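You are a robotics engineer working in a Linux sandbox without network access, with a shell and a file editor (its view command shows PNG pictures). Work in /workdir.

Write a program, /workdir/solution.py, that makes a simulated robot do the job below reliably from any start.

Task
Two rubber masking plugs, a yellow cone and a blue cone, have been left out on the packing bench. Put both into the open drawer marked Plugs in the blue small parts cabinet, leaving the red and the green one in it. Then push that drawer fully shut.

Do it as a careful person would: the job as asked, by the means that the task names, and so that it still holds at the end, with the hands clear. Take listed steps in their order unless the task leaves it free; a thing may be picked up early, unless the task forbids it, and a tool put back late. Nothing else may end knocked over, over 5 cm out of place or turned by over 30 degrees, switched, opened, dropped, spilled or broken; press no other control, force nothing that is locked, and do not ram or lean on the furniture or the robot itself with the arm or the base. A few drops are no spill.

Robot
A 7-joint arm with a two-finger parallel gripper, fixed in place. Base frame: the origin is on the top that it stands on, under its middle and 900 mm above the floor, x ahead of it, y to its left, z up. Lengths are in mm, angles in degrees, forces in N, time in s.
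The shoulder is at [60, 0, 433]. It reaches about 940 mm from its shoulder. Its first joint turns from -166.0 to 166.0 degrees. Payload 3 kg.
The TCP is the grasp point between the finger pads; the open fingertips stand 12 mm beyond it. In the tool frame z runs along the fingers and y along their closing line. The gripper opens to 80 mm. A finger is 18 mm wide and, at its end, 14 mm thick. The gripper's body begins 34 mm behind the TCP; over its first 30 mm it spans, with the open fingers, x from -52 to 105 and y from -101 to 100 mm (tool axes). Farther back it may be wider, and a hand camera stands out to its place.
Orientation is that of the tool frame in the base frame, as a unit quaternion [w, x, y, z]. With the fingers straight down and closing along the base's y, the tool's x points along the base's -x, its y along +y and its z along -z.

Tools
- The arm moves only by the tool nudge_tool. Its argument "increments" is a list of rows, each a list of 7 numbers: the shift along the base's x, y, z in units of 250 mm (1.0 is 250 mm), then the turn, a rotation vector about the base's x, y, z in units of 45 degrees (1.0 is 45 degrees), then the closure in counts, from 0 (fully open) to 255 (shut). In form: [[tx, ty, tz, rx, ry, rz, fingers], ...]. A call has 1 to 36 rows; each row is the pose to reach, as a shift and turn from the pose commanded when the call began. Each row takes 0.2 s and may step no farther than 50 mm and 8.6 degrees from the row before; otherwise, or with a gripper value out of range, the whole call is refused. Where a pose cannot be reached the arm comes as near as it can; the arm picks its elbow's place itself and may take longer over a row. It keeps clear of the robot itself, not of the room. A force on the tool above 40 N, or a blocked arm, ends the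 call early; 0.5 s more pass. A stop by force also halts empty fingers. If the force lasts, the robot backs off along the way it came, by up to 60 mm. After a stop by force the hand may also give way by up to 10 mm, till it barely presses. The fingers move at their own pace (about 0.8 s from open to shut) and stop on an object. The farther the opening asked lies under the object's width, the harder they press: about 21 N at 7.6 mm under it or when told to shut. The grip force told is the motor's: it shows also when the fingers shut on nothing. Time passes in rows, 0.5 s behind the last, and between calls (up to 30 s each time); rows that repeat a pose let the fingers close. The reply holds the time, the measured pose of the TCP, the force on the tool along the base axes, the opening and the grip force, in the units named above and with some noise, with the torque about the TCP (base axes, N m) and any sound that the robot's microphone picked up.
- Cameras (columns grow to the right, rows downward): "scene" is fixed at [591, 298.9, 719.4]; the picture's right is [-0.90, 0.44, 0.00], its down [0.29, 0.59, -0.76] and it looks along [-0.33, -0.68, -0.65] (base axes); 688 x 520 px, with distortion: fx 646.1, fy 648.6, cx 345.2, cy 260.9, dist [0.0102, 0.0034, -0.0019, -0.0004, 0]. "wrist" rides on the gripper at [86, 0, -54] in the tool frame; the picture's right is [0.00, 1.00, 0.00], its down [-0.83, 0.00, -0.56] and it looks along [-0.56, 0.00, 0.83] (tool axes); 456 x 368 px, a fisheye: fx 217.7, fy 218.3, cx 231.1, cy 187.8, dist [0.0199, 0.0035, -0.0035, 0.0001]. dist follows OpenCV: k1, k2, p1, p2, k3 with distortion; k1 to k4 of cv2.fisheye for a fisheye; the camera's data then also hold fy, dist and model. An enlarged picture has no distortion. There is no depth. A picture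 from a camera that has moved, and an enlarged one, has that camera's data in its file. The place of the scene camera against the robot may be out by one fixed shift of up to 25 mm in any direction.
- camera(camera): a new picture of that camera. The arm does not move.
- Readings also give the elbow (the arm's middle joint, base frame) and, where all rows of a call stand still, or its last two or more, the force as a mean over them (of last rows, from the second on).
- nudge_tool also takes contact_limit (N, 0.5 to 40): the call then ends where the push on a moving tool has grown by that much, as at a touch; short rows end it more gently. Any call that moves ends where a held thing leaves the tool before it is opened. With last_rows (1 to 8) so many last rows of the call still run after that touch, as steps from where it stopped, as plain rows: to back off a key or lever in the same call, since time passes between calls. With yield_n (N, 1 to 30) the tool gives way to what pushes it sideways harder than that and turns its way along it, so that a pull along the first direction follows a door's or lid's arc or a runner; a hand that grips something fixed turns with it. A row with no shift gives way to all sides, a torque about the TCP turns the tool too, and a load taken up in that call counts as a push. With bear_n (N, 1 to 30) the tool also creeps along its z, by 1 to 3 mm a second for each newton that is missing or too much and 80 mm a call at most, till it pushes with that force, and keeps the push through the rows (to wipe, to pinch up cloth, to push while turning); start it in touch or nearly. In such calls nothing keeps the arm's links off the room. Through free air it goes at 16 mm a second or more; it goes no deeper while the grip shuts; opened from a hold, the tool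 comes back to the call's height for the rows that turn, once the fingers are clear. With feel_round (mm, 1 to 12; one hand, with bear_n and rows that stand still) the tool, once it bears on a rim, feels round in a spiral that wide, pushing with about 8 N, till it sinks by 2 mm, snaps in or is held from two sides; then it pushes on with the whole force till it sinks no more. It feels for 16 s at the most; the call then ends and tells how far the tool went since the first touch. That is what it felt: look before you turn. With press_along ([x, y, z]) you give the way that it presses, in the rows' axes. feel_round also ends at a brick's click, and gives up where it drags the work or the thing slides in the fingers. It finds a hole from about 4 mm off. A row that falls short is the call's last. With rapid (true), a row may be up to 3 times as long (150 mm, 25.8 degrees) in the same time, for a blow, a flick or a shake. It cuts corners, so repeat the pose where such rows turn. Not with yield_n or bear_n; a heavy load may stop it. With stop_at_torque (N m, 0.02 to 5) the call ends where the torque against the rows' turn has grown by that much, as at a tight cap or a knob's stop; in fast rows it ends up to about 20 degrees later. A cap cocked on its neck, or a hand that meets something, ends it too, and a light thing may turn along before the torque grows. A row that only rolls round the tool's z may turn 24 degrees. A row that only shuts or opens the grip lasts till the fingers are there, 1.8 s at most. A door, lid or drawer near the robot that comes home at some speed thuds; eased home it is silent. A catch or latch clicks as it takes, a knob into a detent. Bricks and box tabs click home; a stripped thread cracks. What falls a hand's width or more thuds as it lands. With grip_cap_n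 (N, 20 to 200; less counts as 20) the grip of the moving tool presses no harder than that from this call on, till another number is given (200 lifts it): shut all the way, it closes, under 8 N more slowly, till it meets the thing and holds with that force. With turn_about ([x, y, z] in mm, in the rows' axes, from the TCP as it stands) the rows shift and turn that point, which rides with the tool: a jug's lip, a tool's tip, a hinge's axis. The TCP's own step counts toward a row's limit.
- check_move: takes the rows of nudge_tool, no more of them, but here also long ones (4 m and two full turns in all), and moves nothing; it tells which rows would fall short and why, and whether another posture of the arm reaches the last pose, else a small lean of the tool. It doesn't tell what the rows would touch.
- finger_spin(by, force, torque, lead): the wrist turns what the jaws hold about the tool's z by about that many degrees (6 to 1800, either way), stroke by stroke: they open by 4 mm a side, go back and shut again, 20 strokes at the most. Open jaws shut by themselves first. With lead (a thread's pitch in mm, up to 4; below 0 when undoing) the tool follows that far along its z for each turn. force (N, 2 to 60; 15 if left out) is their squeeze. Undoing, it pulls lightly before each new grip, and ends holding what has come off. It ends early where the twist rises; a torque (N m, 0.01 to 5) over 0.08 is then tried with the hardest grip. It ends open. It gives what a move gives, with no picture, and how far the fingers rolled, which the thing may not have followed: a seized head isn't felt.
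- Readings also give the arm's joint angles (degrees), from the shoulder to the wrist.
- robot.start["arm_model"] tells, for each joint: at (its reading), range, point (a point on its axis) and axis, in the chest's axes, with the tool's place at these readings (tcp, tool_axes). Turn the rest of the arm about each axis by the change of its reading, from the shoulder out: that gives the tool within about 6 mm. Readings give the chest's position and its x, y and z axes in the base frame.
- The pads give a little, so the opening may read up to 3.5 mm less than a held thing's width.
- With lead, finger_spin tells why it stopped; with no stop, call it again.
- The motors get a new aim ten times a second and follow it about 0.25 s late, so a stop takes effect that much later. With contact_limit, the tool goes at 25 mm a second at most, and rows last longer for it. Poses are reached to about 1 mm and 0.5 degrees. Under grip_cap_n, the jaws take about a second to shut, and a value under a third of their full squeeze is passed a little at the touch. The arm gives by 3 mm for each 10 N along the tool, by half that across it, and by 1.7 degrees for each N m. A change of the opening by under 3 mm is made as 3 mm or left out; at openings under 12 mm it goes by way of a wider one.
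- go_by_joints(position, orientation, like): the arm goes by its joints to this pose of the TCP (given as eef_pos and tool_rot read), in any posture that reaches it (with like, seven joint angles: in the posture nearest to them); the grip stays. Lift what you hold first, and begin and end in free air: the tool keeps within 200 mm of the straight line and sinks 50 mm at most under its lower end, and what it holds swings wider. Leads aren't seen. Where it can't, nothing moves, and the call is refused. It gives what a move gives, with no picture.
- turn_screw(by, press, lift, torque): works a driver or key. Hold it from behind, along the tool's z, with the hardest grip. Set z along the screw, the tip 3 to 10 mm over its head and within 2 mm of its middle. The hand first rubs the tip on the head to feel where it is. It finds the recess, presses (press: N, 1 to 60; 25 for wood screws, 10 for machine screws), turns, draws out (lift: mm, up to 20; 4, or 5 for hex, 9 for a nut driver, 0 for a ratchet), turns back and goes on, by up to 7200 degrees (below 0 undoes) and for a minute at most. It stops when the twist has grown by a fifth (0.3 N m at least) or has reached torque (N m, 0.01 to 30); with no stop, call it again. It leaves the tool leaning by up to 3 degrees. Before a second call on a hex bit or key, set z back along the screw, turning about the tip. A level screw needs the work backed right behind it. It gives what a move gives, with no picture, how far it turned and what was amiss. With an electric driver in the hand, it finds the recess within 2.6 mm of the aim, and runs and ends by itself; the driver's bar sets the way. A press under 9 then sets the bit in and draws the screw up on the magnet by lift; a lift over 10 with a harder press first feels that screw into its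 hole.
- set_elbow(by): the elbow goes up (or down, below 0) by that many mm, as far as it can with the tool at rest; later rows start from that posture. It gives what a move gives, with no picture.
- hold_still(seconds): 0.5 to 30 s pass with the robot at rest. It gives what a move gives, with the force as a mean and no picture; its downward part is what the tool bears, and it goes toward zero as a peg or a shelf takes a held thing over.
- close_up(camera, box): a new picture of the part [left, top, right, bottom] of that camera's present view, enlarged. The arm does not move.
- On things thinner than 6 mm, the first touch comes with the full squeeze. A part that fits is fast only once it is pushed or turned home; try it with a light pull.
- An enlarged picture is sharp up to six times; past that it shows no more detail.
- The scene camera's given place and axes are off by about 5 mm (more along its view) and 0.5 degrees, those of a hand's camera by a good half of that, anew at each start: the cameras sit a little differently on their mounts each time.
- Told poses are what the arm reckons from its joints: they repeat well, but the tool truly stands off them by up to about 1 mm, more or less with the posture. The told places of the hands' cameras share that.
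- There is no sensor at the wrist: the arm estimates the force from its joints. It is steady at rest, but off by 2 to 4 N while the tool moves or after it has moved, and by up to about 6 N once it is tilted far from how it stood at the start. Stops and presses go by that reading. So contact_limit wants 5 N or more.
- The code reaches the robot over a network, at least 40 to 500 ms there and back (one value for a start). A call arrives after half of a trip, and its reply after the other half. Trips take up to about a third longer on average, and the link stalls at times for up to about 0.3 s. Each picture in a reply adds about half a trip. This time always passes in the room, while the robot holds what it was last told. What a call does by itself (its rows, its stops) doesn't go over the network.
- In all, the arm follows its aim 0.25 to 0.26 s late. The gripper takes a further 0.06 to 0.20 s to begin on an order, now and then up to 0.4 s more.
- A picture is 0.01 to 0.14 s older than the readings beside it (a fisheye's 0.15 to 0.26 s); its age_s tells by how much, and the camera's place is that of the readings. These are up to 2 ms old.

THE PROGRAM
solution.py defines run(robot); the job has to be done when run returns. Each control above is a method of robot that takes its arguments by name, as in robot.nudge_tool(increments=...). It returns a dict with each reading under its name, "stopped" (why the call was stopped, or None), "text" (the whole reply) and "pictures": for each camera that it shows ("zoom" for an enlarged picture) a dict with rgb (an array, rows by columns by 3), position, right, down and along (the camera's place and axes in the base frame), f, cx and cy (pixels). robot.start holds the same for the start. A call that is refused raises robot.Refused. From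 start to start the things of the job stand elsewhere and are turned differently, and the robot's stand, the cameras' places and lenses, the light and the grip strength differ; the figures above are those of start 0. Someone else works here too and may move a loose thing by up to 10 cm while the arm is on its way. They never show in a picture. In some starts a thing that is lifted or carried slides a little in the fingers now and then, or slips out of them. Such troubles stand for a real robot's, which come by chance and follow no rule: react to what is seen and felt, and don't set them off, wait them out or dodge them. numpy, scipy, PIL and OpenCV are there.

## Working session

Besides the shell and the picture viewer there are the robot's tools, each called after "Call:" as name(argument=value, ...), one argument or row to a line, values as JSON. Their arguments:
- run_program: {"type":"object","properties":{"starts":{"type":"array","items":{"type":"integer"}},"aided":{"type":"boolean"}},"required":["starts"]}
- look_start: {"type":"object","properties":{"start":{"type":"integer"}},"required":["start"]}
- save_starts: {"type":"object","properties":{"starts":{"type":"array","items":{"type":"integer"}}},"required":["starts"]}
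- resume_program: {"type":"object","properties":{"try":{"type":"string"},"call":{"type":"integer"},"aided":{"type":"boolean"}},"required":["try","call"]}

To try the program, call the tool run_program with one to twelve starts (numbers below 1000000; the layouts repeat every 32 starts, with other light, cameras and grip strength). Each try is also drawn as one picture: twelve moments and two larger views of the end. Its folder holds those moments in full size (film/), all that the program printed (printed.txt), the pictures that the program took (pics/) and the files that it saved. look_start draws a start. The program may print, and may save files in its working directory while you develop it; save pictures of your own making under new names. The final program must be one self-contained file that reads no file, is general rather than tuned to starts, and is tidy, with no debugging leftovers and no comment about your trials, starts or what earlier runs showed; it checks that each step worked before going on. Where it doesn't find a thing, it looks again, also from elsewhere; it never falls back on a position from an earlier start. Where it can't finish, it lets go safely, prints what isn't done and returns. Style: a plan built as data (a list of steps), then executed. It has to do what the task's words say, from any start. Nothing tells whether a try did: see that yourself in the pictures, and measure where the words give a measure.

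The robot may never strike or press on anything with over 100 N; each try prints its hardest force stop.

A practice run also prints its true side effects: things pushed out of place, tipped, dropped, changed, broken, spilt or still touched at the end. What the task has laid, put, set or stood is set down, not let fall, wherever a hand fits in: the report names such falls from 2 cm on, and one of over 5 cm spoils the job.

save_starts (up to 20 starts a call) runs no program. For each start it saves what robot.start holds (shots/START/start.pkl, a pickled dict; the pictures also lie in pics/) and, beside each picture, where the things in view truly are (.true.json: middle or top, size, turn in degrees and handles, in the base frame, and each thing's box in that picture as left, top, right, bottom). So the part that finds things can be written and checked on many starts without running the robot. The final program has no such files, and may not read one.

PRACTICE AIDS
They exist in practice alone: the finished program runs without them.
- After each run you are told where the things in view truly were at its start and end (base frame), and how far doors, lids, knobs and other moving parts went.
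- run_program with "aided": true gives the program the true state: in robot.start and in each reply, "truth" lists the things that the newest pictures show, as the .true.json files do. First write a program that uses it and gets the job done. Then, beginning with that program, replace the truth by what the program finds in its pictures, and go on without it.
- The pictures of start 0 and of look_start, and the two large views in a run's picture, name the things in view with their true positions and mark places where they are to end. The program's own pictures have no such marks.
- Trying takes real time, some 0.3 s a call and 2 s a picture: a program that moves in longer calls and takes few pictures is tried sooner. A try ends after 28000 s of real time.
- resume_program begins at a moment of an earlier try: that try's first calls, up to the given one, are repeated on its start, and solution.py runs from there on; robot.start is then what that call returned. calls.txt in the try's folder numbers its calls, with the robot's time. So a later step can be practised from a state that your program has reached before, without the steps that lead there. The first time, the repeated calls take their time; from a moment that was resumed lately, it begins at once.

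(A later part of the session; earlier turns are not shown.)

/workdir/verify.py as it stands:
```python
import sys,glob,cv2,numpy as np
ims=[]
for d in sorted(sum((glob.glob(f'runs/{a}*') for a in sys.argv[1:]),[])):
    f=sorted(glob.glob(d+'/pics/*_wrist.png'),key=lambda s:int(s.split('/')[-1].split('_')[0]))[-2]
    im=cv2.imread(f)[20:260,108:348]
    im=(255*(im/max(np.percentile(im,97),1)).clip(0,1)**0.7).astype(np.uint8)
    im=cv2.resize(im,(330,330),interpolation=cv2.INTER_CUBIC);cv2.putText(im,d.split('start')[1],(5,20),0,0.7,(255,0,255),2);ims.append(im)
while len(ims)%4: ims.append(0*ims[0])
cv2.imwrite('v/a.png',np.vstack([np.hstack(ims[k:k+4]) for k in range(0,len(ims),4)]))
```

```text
truly, at the end (base frame, mm): plugs parts drawer middle [513.0, -341.0, 40.0], slid to -0.0 (shut 0.0, open 152.0); packing paper wad middle [532.0, 35.0, 21.0]; rivets parts drawer middle [513.0, -341.0, 212.0], slid to 0.0 (shut 0.0, open 152.0); clips parts drawer middle [513.0, -341.0, 126.0], slid to 0.0 (shut 0.0, open 152.0); size five parts drawer middle [513.0, -341.0, 298.0], slid to 0.0 (shut 0.0, open 152.0); pins parts drawer middle [350.0, -341.0, 212.0], slid to 0.0 (shut 0.0, open 152.0); masking cone middle [516.0, -335.0, 34.0], turned -180.0 degrees; ties parts drawer middle [350.0, -341.0, 126.0], slid to 0.0 (shut 0.0, open 152.0); size six parts drawer middle [350.0, -341.0, 298.0], slid to 0.0 (shut 0.0, open 152.0); circlips parts drawer middle [676.0, -341.0, 212.0], slid to 0.0 (shut 0.0, open 152.0); lamps parts drawer middle [676.0, -341.0, 126.0], slid to 0.0 (shut 0.0, open 152.0); sample box middle [216.0, 20.0, 22.0], turned 170.0 degrees; shims parts drawer middle [350.0, -341.0, 40.0], slid to 0.0 (shut 0.0, open 152.0); size four parts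 drawer middle [676.0, -341.0, 298.0], slid to 0.0 (shut 0.0, open 152.0); steel shim middle [351.0, -337.0, 22.0], turned -171.0 degrees; caps parts drawer middle [676.0, -341.0, 40.0], slid to 0.0 (shut 0.0, open 152.0)
truly, parts that move: plugs parts drawer slides from 0 (shut) to 152 (open) mm: 130 at the start, -0 to 130 on the way, -0 at the end; size six parts drawer slides from 0 (shut) to 152 (open) mm: 0 at the start, 0 to 0 on the way, 0 at the end; size five parts drawer slides from 0 (shut) to 152 (open) mm: 0 at the start, 0 to 0 on the way, 0 at the end; pins parts drawer slides from 0 (shut) to 152 (open) mm: 0 at the start, 0 to 0 on the way, 0 at the end; rivets parts drawer slides from 0 (shut) to 152 (open) mm: 0 at the start, 0 to 0 on the way, 0 at the end; size eight parts drawer slides from 0 (shut) to 152 (open) mm: 0 at the start, 0 to 0 on the way, 0 at the end; ties parts drawer slides from 0 (shut) to 152 (open) mm: 0 at the start, 0 to 0 on the way, 0 at the end; springs parts drawer slides from 0 (shut) to 152 (open) mm: 0 at the start, 0 to 0 on the way, 0 at the end
done: find the cabinet and the plugs
done: put the blue plug into the drawer
done: make room beside it
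  setback: the yellow plug is not where it was
done: put the yellow plug into the drawer
done: see that the plugs are in the drawer
done: push the drawer shut

start 1051: the program ran to its end; ended at 423 s after 202 calls; force stops 0; side effects: none; picture: runs/037_start1051/film.png
truly, at the start (base frame, mm): masking cone middle [-61.0, -199.0, 13.0], turned 166.0 degrees; parts plugs top [119.0, -465.0, 21.0], turned 135.0 degrees; masking cone middle [33.0, -293.0, 13.0], turned 53.0 degrees; plugs parts drawer middle [143.0, -441.0, 40.0], slid to 130.0 (shut 0.0, open 152.0); packing paper wad middle [331.0, -281.0, 21.0]; size five parts drawer middle [51.0, -533.0, 298.0], slid to 0.0 (shut 0.0, open 152.0); size four parts drawer middle [166.0, -649.0, 298.0], slid to 0.0 (shut 0.0, open 152.0); shipping carton middle [495.0, -509.0, 50.0], turned 135.0 degrees; rivets parts drawer middle [51.0, -533.0, 212.0], slid to 0.0 (shut 0.0, open 152.0); circlips parts drawer middle [166.0, -649.0, 212.0], slid to 0.0 (shut 0.0, open 152.0)
truly, at the end (base frame, mm): plugs parts drawer middle [51.0, -533.0, 40.0], slid to -0.0 (shut 0.0, open 152.0); packing paper wad middle [331.0, -281.0, 21.0]; rivets parts drawer middle [51.0, -533.0, 212.0], slid to 0.0 (shut 0.0, open 152.0); clips parts drawer middle [51.0, -533.0, 126.0], slid to 0.0 (shut 0.0, open 152.0); sample box middle [215.0, -110.0, 22.0], turned 125.0 degrees; size five parts drawer middle [51.0, -533.0, 298.0], slid to 0.0 (shut 0.0, open 152.0); ties parts drawer middle [-65.0, -418.0, 126.0], slid to 0.0 (shut 0.0, open 152.0); circlips parts drawer middle [166.0, -649.0, 212.0], slid to 0.0 (shut 0.0, open 152.0); lamps parts drawer middle [166.0, -649.0, 126.0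], slid to 0.0 (shut 0.0, open 152.0); shims parts drawer middle [-65.0, -418.0, 40.0], slid to 0.0 (shut 0.0, open 152.0); size four parts drawer middle [166.0, -649.0, 298.0], slid to 0.0 (shut 0.0, open 152.0); caps parts drawer middle [166.0, -649.0, 40.0], slid to -0.0 (shut 0.0, open 152.0); shipping carton middle [495.0, -509.0, 50.0], turned 135.0 degrees; steel shim middle [-116.0, -472.0, 22.0], turned 143.0 degrees; springs parts drawer middle [-180.0, -303.0, 212.0], slid to 0.0 (shut 0.0, open 152.0); tips parts drawer middle [-180.0, -303.0, 126.0], slid to 0.0 (shut 0.0, open 152.0)
truly, parts that move: plugs parts drawer slides from 0 (shut) to 152 (open) mm: 130 at the start, -0 to 130 on the way, -0 at the end; size five parts drawer slides from 0 (shut) to 152 (open) mm: 0 at the start, 0 to 0 on the way, 0 at the end; size four parts drawer slides from 0 (shut) to 152 (open) mm: 0 at the start, 0 to 0 on the way, 0 at the end; rivets parts drawer slides from 0 (shut) to 152 (open) mm: 0 at the start, 0 to 0 on the way, 0 at the end; circlips parts drawer slides from 0 (shut) to 152 (open) mm: 0 at the start, 0 to 0 on the way, 0 at the end; size six parts drawer slides from 0 (shut) to 152 (open) mm: 0 at the start, 0 to 0 on the way, 0 at the end; pins parts drawer slides from 0 (shut) to 152 (open) mm: 0 at the start, 0 to 0 on the way, 0 at the end; clips parts drawer slides from 0 (shut) to 152 (open) mm: 0 at the start, 0 to 0 on the way, 0 at the end
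done: find the cabinet and the plugs
done: put the blue plug into the drawer
done: make room beside it
  setback: the yellow plug is not where it was
  setback: the yellow plug is not between the fingers
  setback: a move was stopped (the held thing left the tool; the commanded pose is now the measured one)
  setback: a move was stopped (the held thing left the tool; the commanded pose is now the measured one)
done: put the yellow plug into the drawer
done: see that the plugs are in the drawer
done: push the drawer shut

start 1052: the program ran to its end; ended at 165 s after 78 calls; force stops 0; side effects: none; picture: runs/037_start1052/film.png
truly, at the start (base frame, mm): masking cone middle [46.0, -296.0, 13.0], turned -178.0 degrees; parts plugs top [190.0, -536.0, 21.0], turned 135.0 degrees; masking cone middle [149.0, -266.0, 13.0], turned 179.0 degrees; plugs parts drawer middle [213.0, -512.0, 40.0], slid to 130.0 (shut 0.0, open 152.0); size eight parts drawer middle [-109.0, -374.0, 298.0], slid to 0.0 (shut 0.0, open 152.0); size six parts drawer middle [6.0, -489.0, 298.0], slid to 0.0 (shut 0.0, open 152.0); springs parts drawer middle [-109.0, -374.0, 212.0], slid to 0.0 (shut 0.0, open 152.0); size ten parts drawer middle [-224.0, -258.0, 298.0], slid to 0.0 (shut 0.0, open 152.0); pins parts drawer middle [6.0, -489.0, 212.0], slid to 0.0 (shut 0.0, open 152.0); seals parts drawer middle [-224.0, -258.0, 212.0], slid to 0.0 (shut 0.0, open 152.0); tips parts drawer middle [-109.0, -374.0, 126.0], slid to 0.0 (shut 0.0, open 152.0); ties parts drawer middle [6.0, -489.0, 126.0], slid to 0.0 (shut 0.0, open 152.0); size five parts drawer middle [122.0, -604.0, 298.0], slid to 0.0 (shut 0.0, open 152.0); collets parts drawer middle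 [-224.0, -258.0, 126.0], slid to 0.0 (shut 0.0, open 152.0); rivets parts drawer middle [122.0, -604.0, 212.0], slid to 0.0 (shut 0.0, open 152.0); keys parts drawer middle [-109.0, -374.0, 40.0], slid to 0.0 (shut 0.0, open 152.0)
truly, at the end (base frame, mm): plugs parts drawer middle [122.0, -604.0, 40.0], slid to -0.0 (shut 0.0, open 152.0); packing paper wad middle [401.0, -352.0, 21.0]; sample box middle [280.0, -252.0, 22.0], turned 125.0 degrees; rivets parts drawer middle [122.0, -604.0, 212.0], slid to 0.0 (shut 0.0, open 152.0); clips parts drawer middle [122.0, -604.0, 126.0], slid to 0.0 (shut 0.0, open 152.0); size five parts drawer middle [122.0, -604.0, 298.0], slid to 0.0 (shut 0.0, open 152.0); ties parts drawer middle [6.0, -489.0, 126.0], slid to 0.0 (shut 0.0, open 152.0); size six parts drawer middle [6.0, -489.0, 298.0], slid to 0.0 (shut 0.0, open 152.0); circlips parts drawer middle [237.0, -719.0, 212.0], slid to 0.0 (shut 0.0, open 152.0); lamps parts drawer middle [237.0, -719.0, 126.0], slid to 0.0 (shut 0.0, open 152.0); shims parts drawer middle [6.0, -489.0, 40.0], slid to -0.0 (shut 0.0, open 152.0); size four parts drawer middle [237.0, -719.0, 298.0], slid to 0.0 (shut 0.0, open 152.0); caps parts drawer middle [237.0, -719.0, 40.0], slid to -0.0 (shut 0.0, open 152.0); shipping carton middle [566.0, -580.0, 50.0], turned 135.0 degrees; steel shim middle [-45.0, -543.0, 22.0], turned 143.0 degrees; springs parts drawer middle [-109.0, -374.0, 212.0], slid to 0.0 (shut 0.0, open 152.0)
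truly, parts that move: plugs parts drawer slides from 0 (shut) to 152 (open) mm: 130 at the start, -0 to 130 on the way, -0 at the end; size eight parts drawer slides from 0 (shut) to 152 (open) mm: 0 at the start, 0 to 0 on the way, 0 at the end; size six parts drawer slides from 0 (shut) to 152 (open) mm: 0 at the start, 0 to 0 on the way, 0 at the end; springs parts drawer slides from 0 (shut) to 152 (open) mm: 0 at the start, 0 to 0 on the way, 0 at the end; size ten parts drawer slides from 0 (shut) to 152 (open) mm: 0 at the start, 0 to 0 on the way, 0 at the end; pins parts drawer slides from 0 (shut) to 152 (open) mm: 0 at the start, 0 to 0 on the way, 0 at the end; seals parts drawer slides from 0 (shut) to 152 (open) mm: 0 at the start, 0 to 0 on the way, 0 at the end; tips parts drawer slides from 0 (shut) to 152 (open) mm: 0 at the start, 0 to 0 on the way, 0 at the end
done: find the cabinet and the plugs
done: put the blue plug into the drawer
done: make room beside it
done: put the yellow plug into the drawer
done: see that the plugs are in the drawer
done: push the drawer shut

start 1053: the program ran to its end; ended at 346 s after 171 calls; force stops 0; side effects: none; picture: runs/037_start1053/film.png
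truly, at the start (base frame, mm): masking cone middle [135.0, -183.0, 13.0], turned 36.0 degrees; parts plugs top [119.0, -465.0, 21.0], turned 135.0 degrees; masking cone middle [160.0, -348.0, 13.0], turned 4.0 degrees; plugs parts drawer middle [143.0, -441.0, 40.0], slid to 130.0 (shut 0.0, open 152.0); size six parts drawer middle [-64.0, -418.0, 298.0], slid to 0.0 (shut 0.0, open 152.0); size eight parts drawer middle [-180.0, -303.0, 298.0], slid to 0.0 (shut 0.0, open 152.0); pins parts drawer middle [-64.0, -418.0, 212.0], slid to 0.0 (shut 0.0, open 152.0); springs parts drawer middle [-180.0, -303.0, 212.0], slid to 0.0 (shut 0.0, open 152.0); size five parts drawer middle [51.0, -533.0, 298.0], slid to 0.0 (shut 0.0, open 152.0); size ten parts drawer middle [-295.0, -188.0, 298.0], slid to 0.0 (shut 0.0, open 152.0); ties parts drawer middle [-64.0, -418.0, 126.0], slid to 0.0 (shut 0.0, open 152.0); tips parts drawer middle [-180.0, -303.0, 126.0], slid to 0.0 (shut 0.0, open 152.0); rivets parts drawer middle [51.0, -533.0, 212.0], slid to 0.0 (shut 0.0, open 152.0); seals parts drawer middle [-295.0, -188.0, 212.0], slid to 0.0 (shut 0.0, open 152.0); clips parts drawer middle [51.0, -533.0, 126.0], slid to 0.0 (shut 0.0, open 152.0); shims parts drawer middle [-64.0, -418.0, 40.0], slid to 0.0 (shut 0.0, open 152.0)
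truly, at the end (base frame, mm): plugs parts drawer middle [51.0, -533.0, 40.0], slid to -0.0 (shut 0.0, open 152.0); packing paper wad middle [331.0, -281.0, 21.0]; rivets parts drawer middle [51.0, -533.0, 212.0], slid to 0.0 (shut 0.0, open 152.0); sample box middle [207.0, -118.0, 22.0], turned 125.0 degrees; clips parts drawer middle [51.0, -533.0, 126.0], slid to 0.0 (shut 0.0, open 152.0); size five parts drawer middle [51.0, -533.0, 298.0], slid to 0.0 (shut 0.0, open 152.0); pins parts drawer middle [-64.0, -418.0, 212.0], slid to 0.0 (shut 0.0, open 152.0); ties parts drawer middle [-64.0, -418.0, 126.0], slid to 0.0 (shut 0.0, open 152.0); size six parts drawer middle [-64.0, -418.0, 298.0], slid to 0.0 (shut 0.0, open 152.0); circlips parts drawer middle [166.0, -649.0, 212.0], slid to 0.0 (shut 0.0, open 152.0); lamps parts drawer middle [166.0, -649.0, 126.0], slid to 0.0 (shut 0.0, open 152.0); shims parts drawer middle [-64.0, -418.0, 40.0], slid to 0.0 (shut 0.0, open 152.0); size four parts drawer middle [166.0, -649.0, 298.0], slid to 0.0 (shut 0.0, open 152.0); caps parts drawer middle [166.0, -649.0, 40.0], slid to 0.0 (shut 0.0, open 152.0); shipping carton middle [495.0, -509.0, 50.0], turned 135.0 degrees; steel shim middle [-116.0, -472.0, 22.0], turned 143.0 degrees
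truly, parts that move: plugs parts drawer slides from 0 (shut) to 152 (open) mm: 130 at the start, -0 to 130 on the way, -0 at the end; size six parts drawer slides from 0 (shut) to 152 (open) mm: 0 at the start, 0 to 0 on the way, 0 at the end; size eight parts drawer slides from 0 (shut) to 152 (open) mm: 0 at the start, 0 to 0 on the way, 0 at the end; pins parts drawer slides from 0 (shut) to 152 (open) mm: 0 at the start, 0 to 0 on the way, 0 at the end; springs parts drawer slides from 0 (shut) to 152 (open) mm: 0 at the start, 0 to 0 on the way, 0 at the end; size five parts drawer slides from 0 (shut) to 152 (open) mm: 0 at the start, 0 to 0 on the way, 0 at the end; size ten parts drawer slides from 0 (shut) to 152 (open) mm: 0 at the start, 0 to 0 on the way, 0 at the end; ties parts drawer slides from 0 (shut) to 152 (open) mm: 0 at the start, 0 to 0 on the way, 0 at the end
done: find the cabinet and the plugs
done: put the blue plug into the drawer
done: make room beside it
  setback: the yellow plug is not where it was
done: put the yellow plug into the drawer
done: see that the plugs are in the drawer
done: push the drawer shut

start 1054: the program ran to its end; ended at 181 s after 80 calls; force stops 0; side effects: none; picture: runs/037_start1054/film.png
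truly, at the start (base frame, mm): masking cone middle [355.0, 99.0, 13.0], turned -17.0 degrees; parts plugs top [536.0, 189.0, 21.0], turned -135.0 degrees; masking cone middle [339.0, 327.0, 13.0], turned -55.0 degrees; plugs parts drawer middle [512.0, 213.0, 40.0], slid to 130.0 (shut 0.0, open 152.0); size five parts drawer middle [604.0, 121.0, 298.0], slid to 0.0 (shut 0.0, open 152.0); size six parts drawer middle [489.0, 6.0, 298.0], slid to 0.0 (shut 0.0, open 152.0); rivets parts drawer middle [604.0, 121.0, 212.0], slid to 0.0 (shut 0.0, open 152.0); pins parts drawer middle [489.0, 6.0, 212.0], slid to 0.0 (shut 0.0, open 152.0); clips parts drawer middle [604.0, 121.0, 126.0], slid to 0.0 (shut 0.0, open 152.0); ties parts drawer middle [489.0, 6.0, 126.0], slid to 0.0 (shut 0.0, open 152.0); size four parts drawer middle [719.0, 236.0, 298.0], slid to 0.0 (shut 0.0, open 152.0); masking cone middle [509.0, 220.0, 34.0], turned -135.0 degrees; circlips parts drawer middle [719.0, 236.0, 212.0], slid to 0.0 (shut 0.0, open 152.0); masking cone middle [564.0, 160.0, 34.0], turned -138.0 degrees; size eight parts drawer middle [374.0, -109.0, 298.0], slid to 0.0 (shut 0.0, open 152.0); springs parts drawer middle [374.0, -109.0, 212.0], slid to 0.0 (shut 0.0, open 152.0)
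truly, at the end (base frame, mm): plugs parts drawer middle [604.0, 121.0, 40.0], slid to -0.0 (shut 0.0, open 152.0); packing paper wad middle [352.0, 401.0, 21.0]; sample box middle [255.0, 211.0, 22.0], turned -145.0 degrees; rivets parts drawer middle [604.0, 121.0, 212.0], slid to 0.0 (shut 0.0, open 152.0); clips parts drawer middle [604.0, 121.0, 126.0], slid to 0.0 (shut 0.0, open 152.0); size five parts drawer middle [604.0, 121.0, 298.0], slid to 0.0 (shut 0.0, open 152.0); ties parts drawer middle [489.0, 6.0, 126.0], slid to 0.0 (shut 0.0, open 152.0); size six parts drawer middle [489.0, 6.0, 298.0], slid to 0.0 (shut 0.0, open 152.0); circlips parts drawer middle [719.0, 236.0, 212.0], slid to 0.0 (shut 0.0, open 152.0); lamps parts drawer middle [719.0, 236.0, 126.0], slid to 0.0 (shut 0.0, open 152.0); shims parts drawer middle [489.0, 6.0, 40.0], slid to -0.0 (shut 0.0, open 152.0); size four parts drawer middle [719.0, 236.0, 298.0], slid to 0.0 (shut 0.0, open 152.0); caps parts drawer middle [719.0, 236.0, 40.0], slid to 0.0 (shut 0.0, open 152.0); shipping carton middle [580.0, 566.0, 50.0], turned -135.0 degrees; masking cone middle [656.0, 68.0, 34.0], turned -138.0 degrees; steel shim middle [543.0, -45.0, 22.0], turned -127.0 degrees
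truly, parts that move: plugs parts drawer slides from 0 (shut) to 152 (open) mm: 130 at the start, -0 to 130 on the way, -0 at the end; size five parts drawer slides from 0 (shut) to 152 (open) mm: 0 at the start, 0 to 0 on the way, 0 at the end; size six parts drawer slides from 0 (shut) to 152 (open) mm: 0 at the start, 0 to 0 on the way, 0 at the end; rivets parts drawer slides from 0 (shut) to 152 (open) mm: 0 at the start, 0 to 0 on the way, 0 at the end; pins parts drawer slides from 0 (shut) to 152 (open) mm: 0 at the start, 0 to 0 on the way, 0 at the end; clips parts drawer slides from 0 (shut) to 152 (open) mm: 0 at the start, 0 to 0 on the way, 0 at the end; ties parts drawer slides from 0 (shut) to 152 (open) mm: 0 at the start, 0 to 0 on the way, 0 at the end; size four parts drawer slides from 0 (shut) to 152 (open) mm: 0 at the start, 0 to 0 on the way, 0 at the end
done: find the cabinet and the plugs
done: put the blue plug into the drawer
done: make room beside it
done: put the yellow plug into the drawer
done: see that the plugs are in the drawer
done: push the drawer shut

start 1055: the program ran to its end; ended at 224 s after 102 calls; force stops 0; side effects: none; picture: runs/037_start1055/film.png
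truly, at the start (base frame, mm): masking cone middle [326.0, -74.0, 13.0], turned -9.0 degrees; parts plugs top [513.0, -245.0, 21.0], turned 180.0 degrees; masking cone middle [420.0, -161.0, 13.0], turned -59.0 degrees; plugs parts drawer middle [513.0, -211.0, 40.0], slid to 130.0 (shut 0.0, open 152.0); packing paper wad middle [532.0, 35.0, 21.0]; sample box middle [374.0, 20.0, 22.0], turned 170.0 degrees
truly, at the end (base frame, mm): plugs parts drawer middle [513.0, -341.0, 40.0], slid to -0.0 (shut 0.0, open 152.0); packing paper wad middle [532.0, 35.0, 21.0]; sample box middle [374.0, 20.0, 22.0], turned 170.0 degrees; rivets parts drawer middle [513.0, -341.0, 212.0], slid to 0.0 (shut 0.0, open 152.0); clips parts drawer middle [513.0, -341.0, 126.0], slid to 0.0 (shut 0.0, open 152.0); size five parts drawer middle [513.0, -341.0, 298.0], slid to 0.0 (shut 0.0, open 152.0); pins parts drawer middle [350.0, -341.0, 212.0], slid to 0.0 (shut 0.0, open 152.0); ties parts drawer middle [350.0, -341.0, 126.0], slid to 0.0 (shut 0.0, open 152.0); size six parts drawer middle [350.0, -341.0, 298.0], slid to 0.0 (shut 0.0, open 152.0); circlips parts drawer middle [676.0, -341.0, 212.0], slid to 0.0 (shut 0.0, open 152.0); lamps parts drawer middle [676.0, -341.0, 126.0], slid to 0.0 (shut 0.0, open 152.0); shims parts drawer middle [350.0, -341.0, 40.0], slid to 0.0 (shut 0.0, open 152.0); size four parts drawer middle [676.0, -341.0, 298.0], slid to 0.0 (shut 0.0, open 152.0); caps parts drawer middle [676.0, -341.0, 40.0], slid to 0.0 (shut 0.0, open 152.0); shipping carton middle [810.0, -10.0, 50.0], turned 180.0 degrees; steel shim middle [352.0, -416.0, 22.0], turned -172.0 degrees
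truly, parts that move: plugs parts drawer slides from 0 (shut) to 152 (open) mm: 130 at the start, -0 to 130 on the way, -0 at the end; size five parts drawer slides from 0 (shut) to 152 (open) mm: 0 at the start, 0 to 0 on the way, 0 at the end; size six parts drawer slides from 0 (shut) to 152 (open) mm: 0 at the start, 0 to 0 on the way, 0 at the end; rivets parts drawer slides from 0 (shut) to 152 (open) mm: 0 at the start, 0 to 0 on the way, 0 at the end; pins parts drawer slides from 0 (shut) to 152 (open) mm: 0 at the start, 0 to 0 on the way, 0 at the end; size four parts drawer slides from 0 (shut) to 152 (open) mm: 0 at the start, 0 to 0 on the way, 0 at the end; clips parts drawer slides from 0 (shut) to 152 (open) mm: 0 at the start, 0 to 0 on the way, 0 at the end; circlips parts drawer slides from 0 (shut) to 152 (open) mm: 0 at the start, 0 to 0 on the way, 0 at the end
done: find the cabinet and the plugs
  setback: the blue plug is not between the fingers
done: put the blue plug into the drawer
done: make room beside it
done: put the yellow plug into the drawer
done: see that the plugs are in the drawer
done: push the drawer shut
```

```bash
cd /workdir; python verify.py 037_; md5sum solution.py runs/037_start1055/solution.py; grep -il "warning\|not done" runs/037_*/printed.txt
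```

```text
8621f48b73ce041a2a8d99ebe521dcb8  solution.py
8621f48b73ce041a2a8d99ebe521dcb8  runs/037_start1055/solution.py
```

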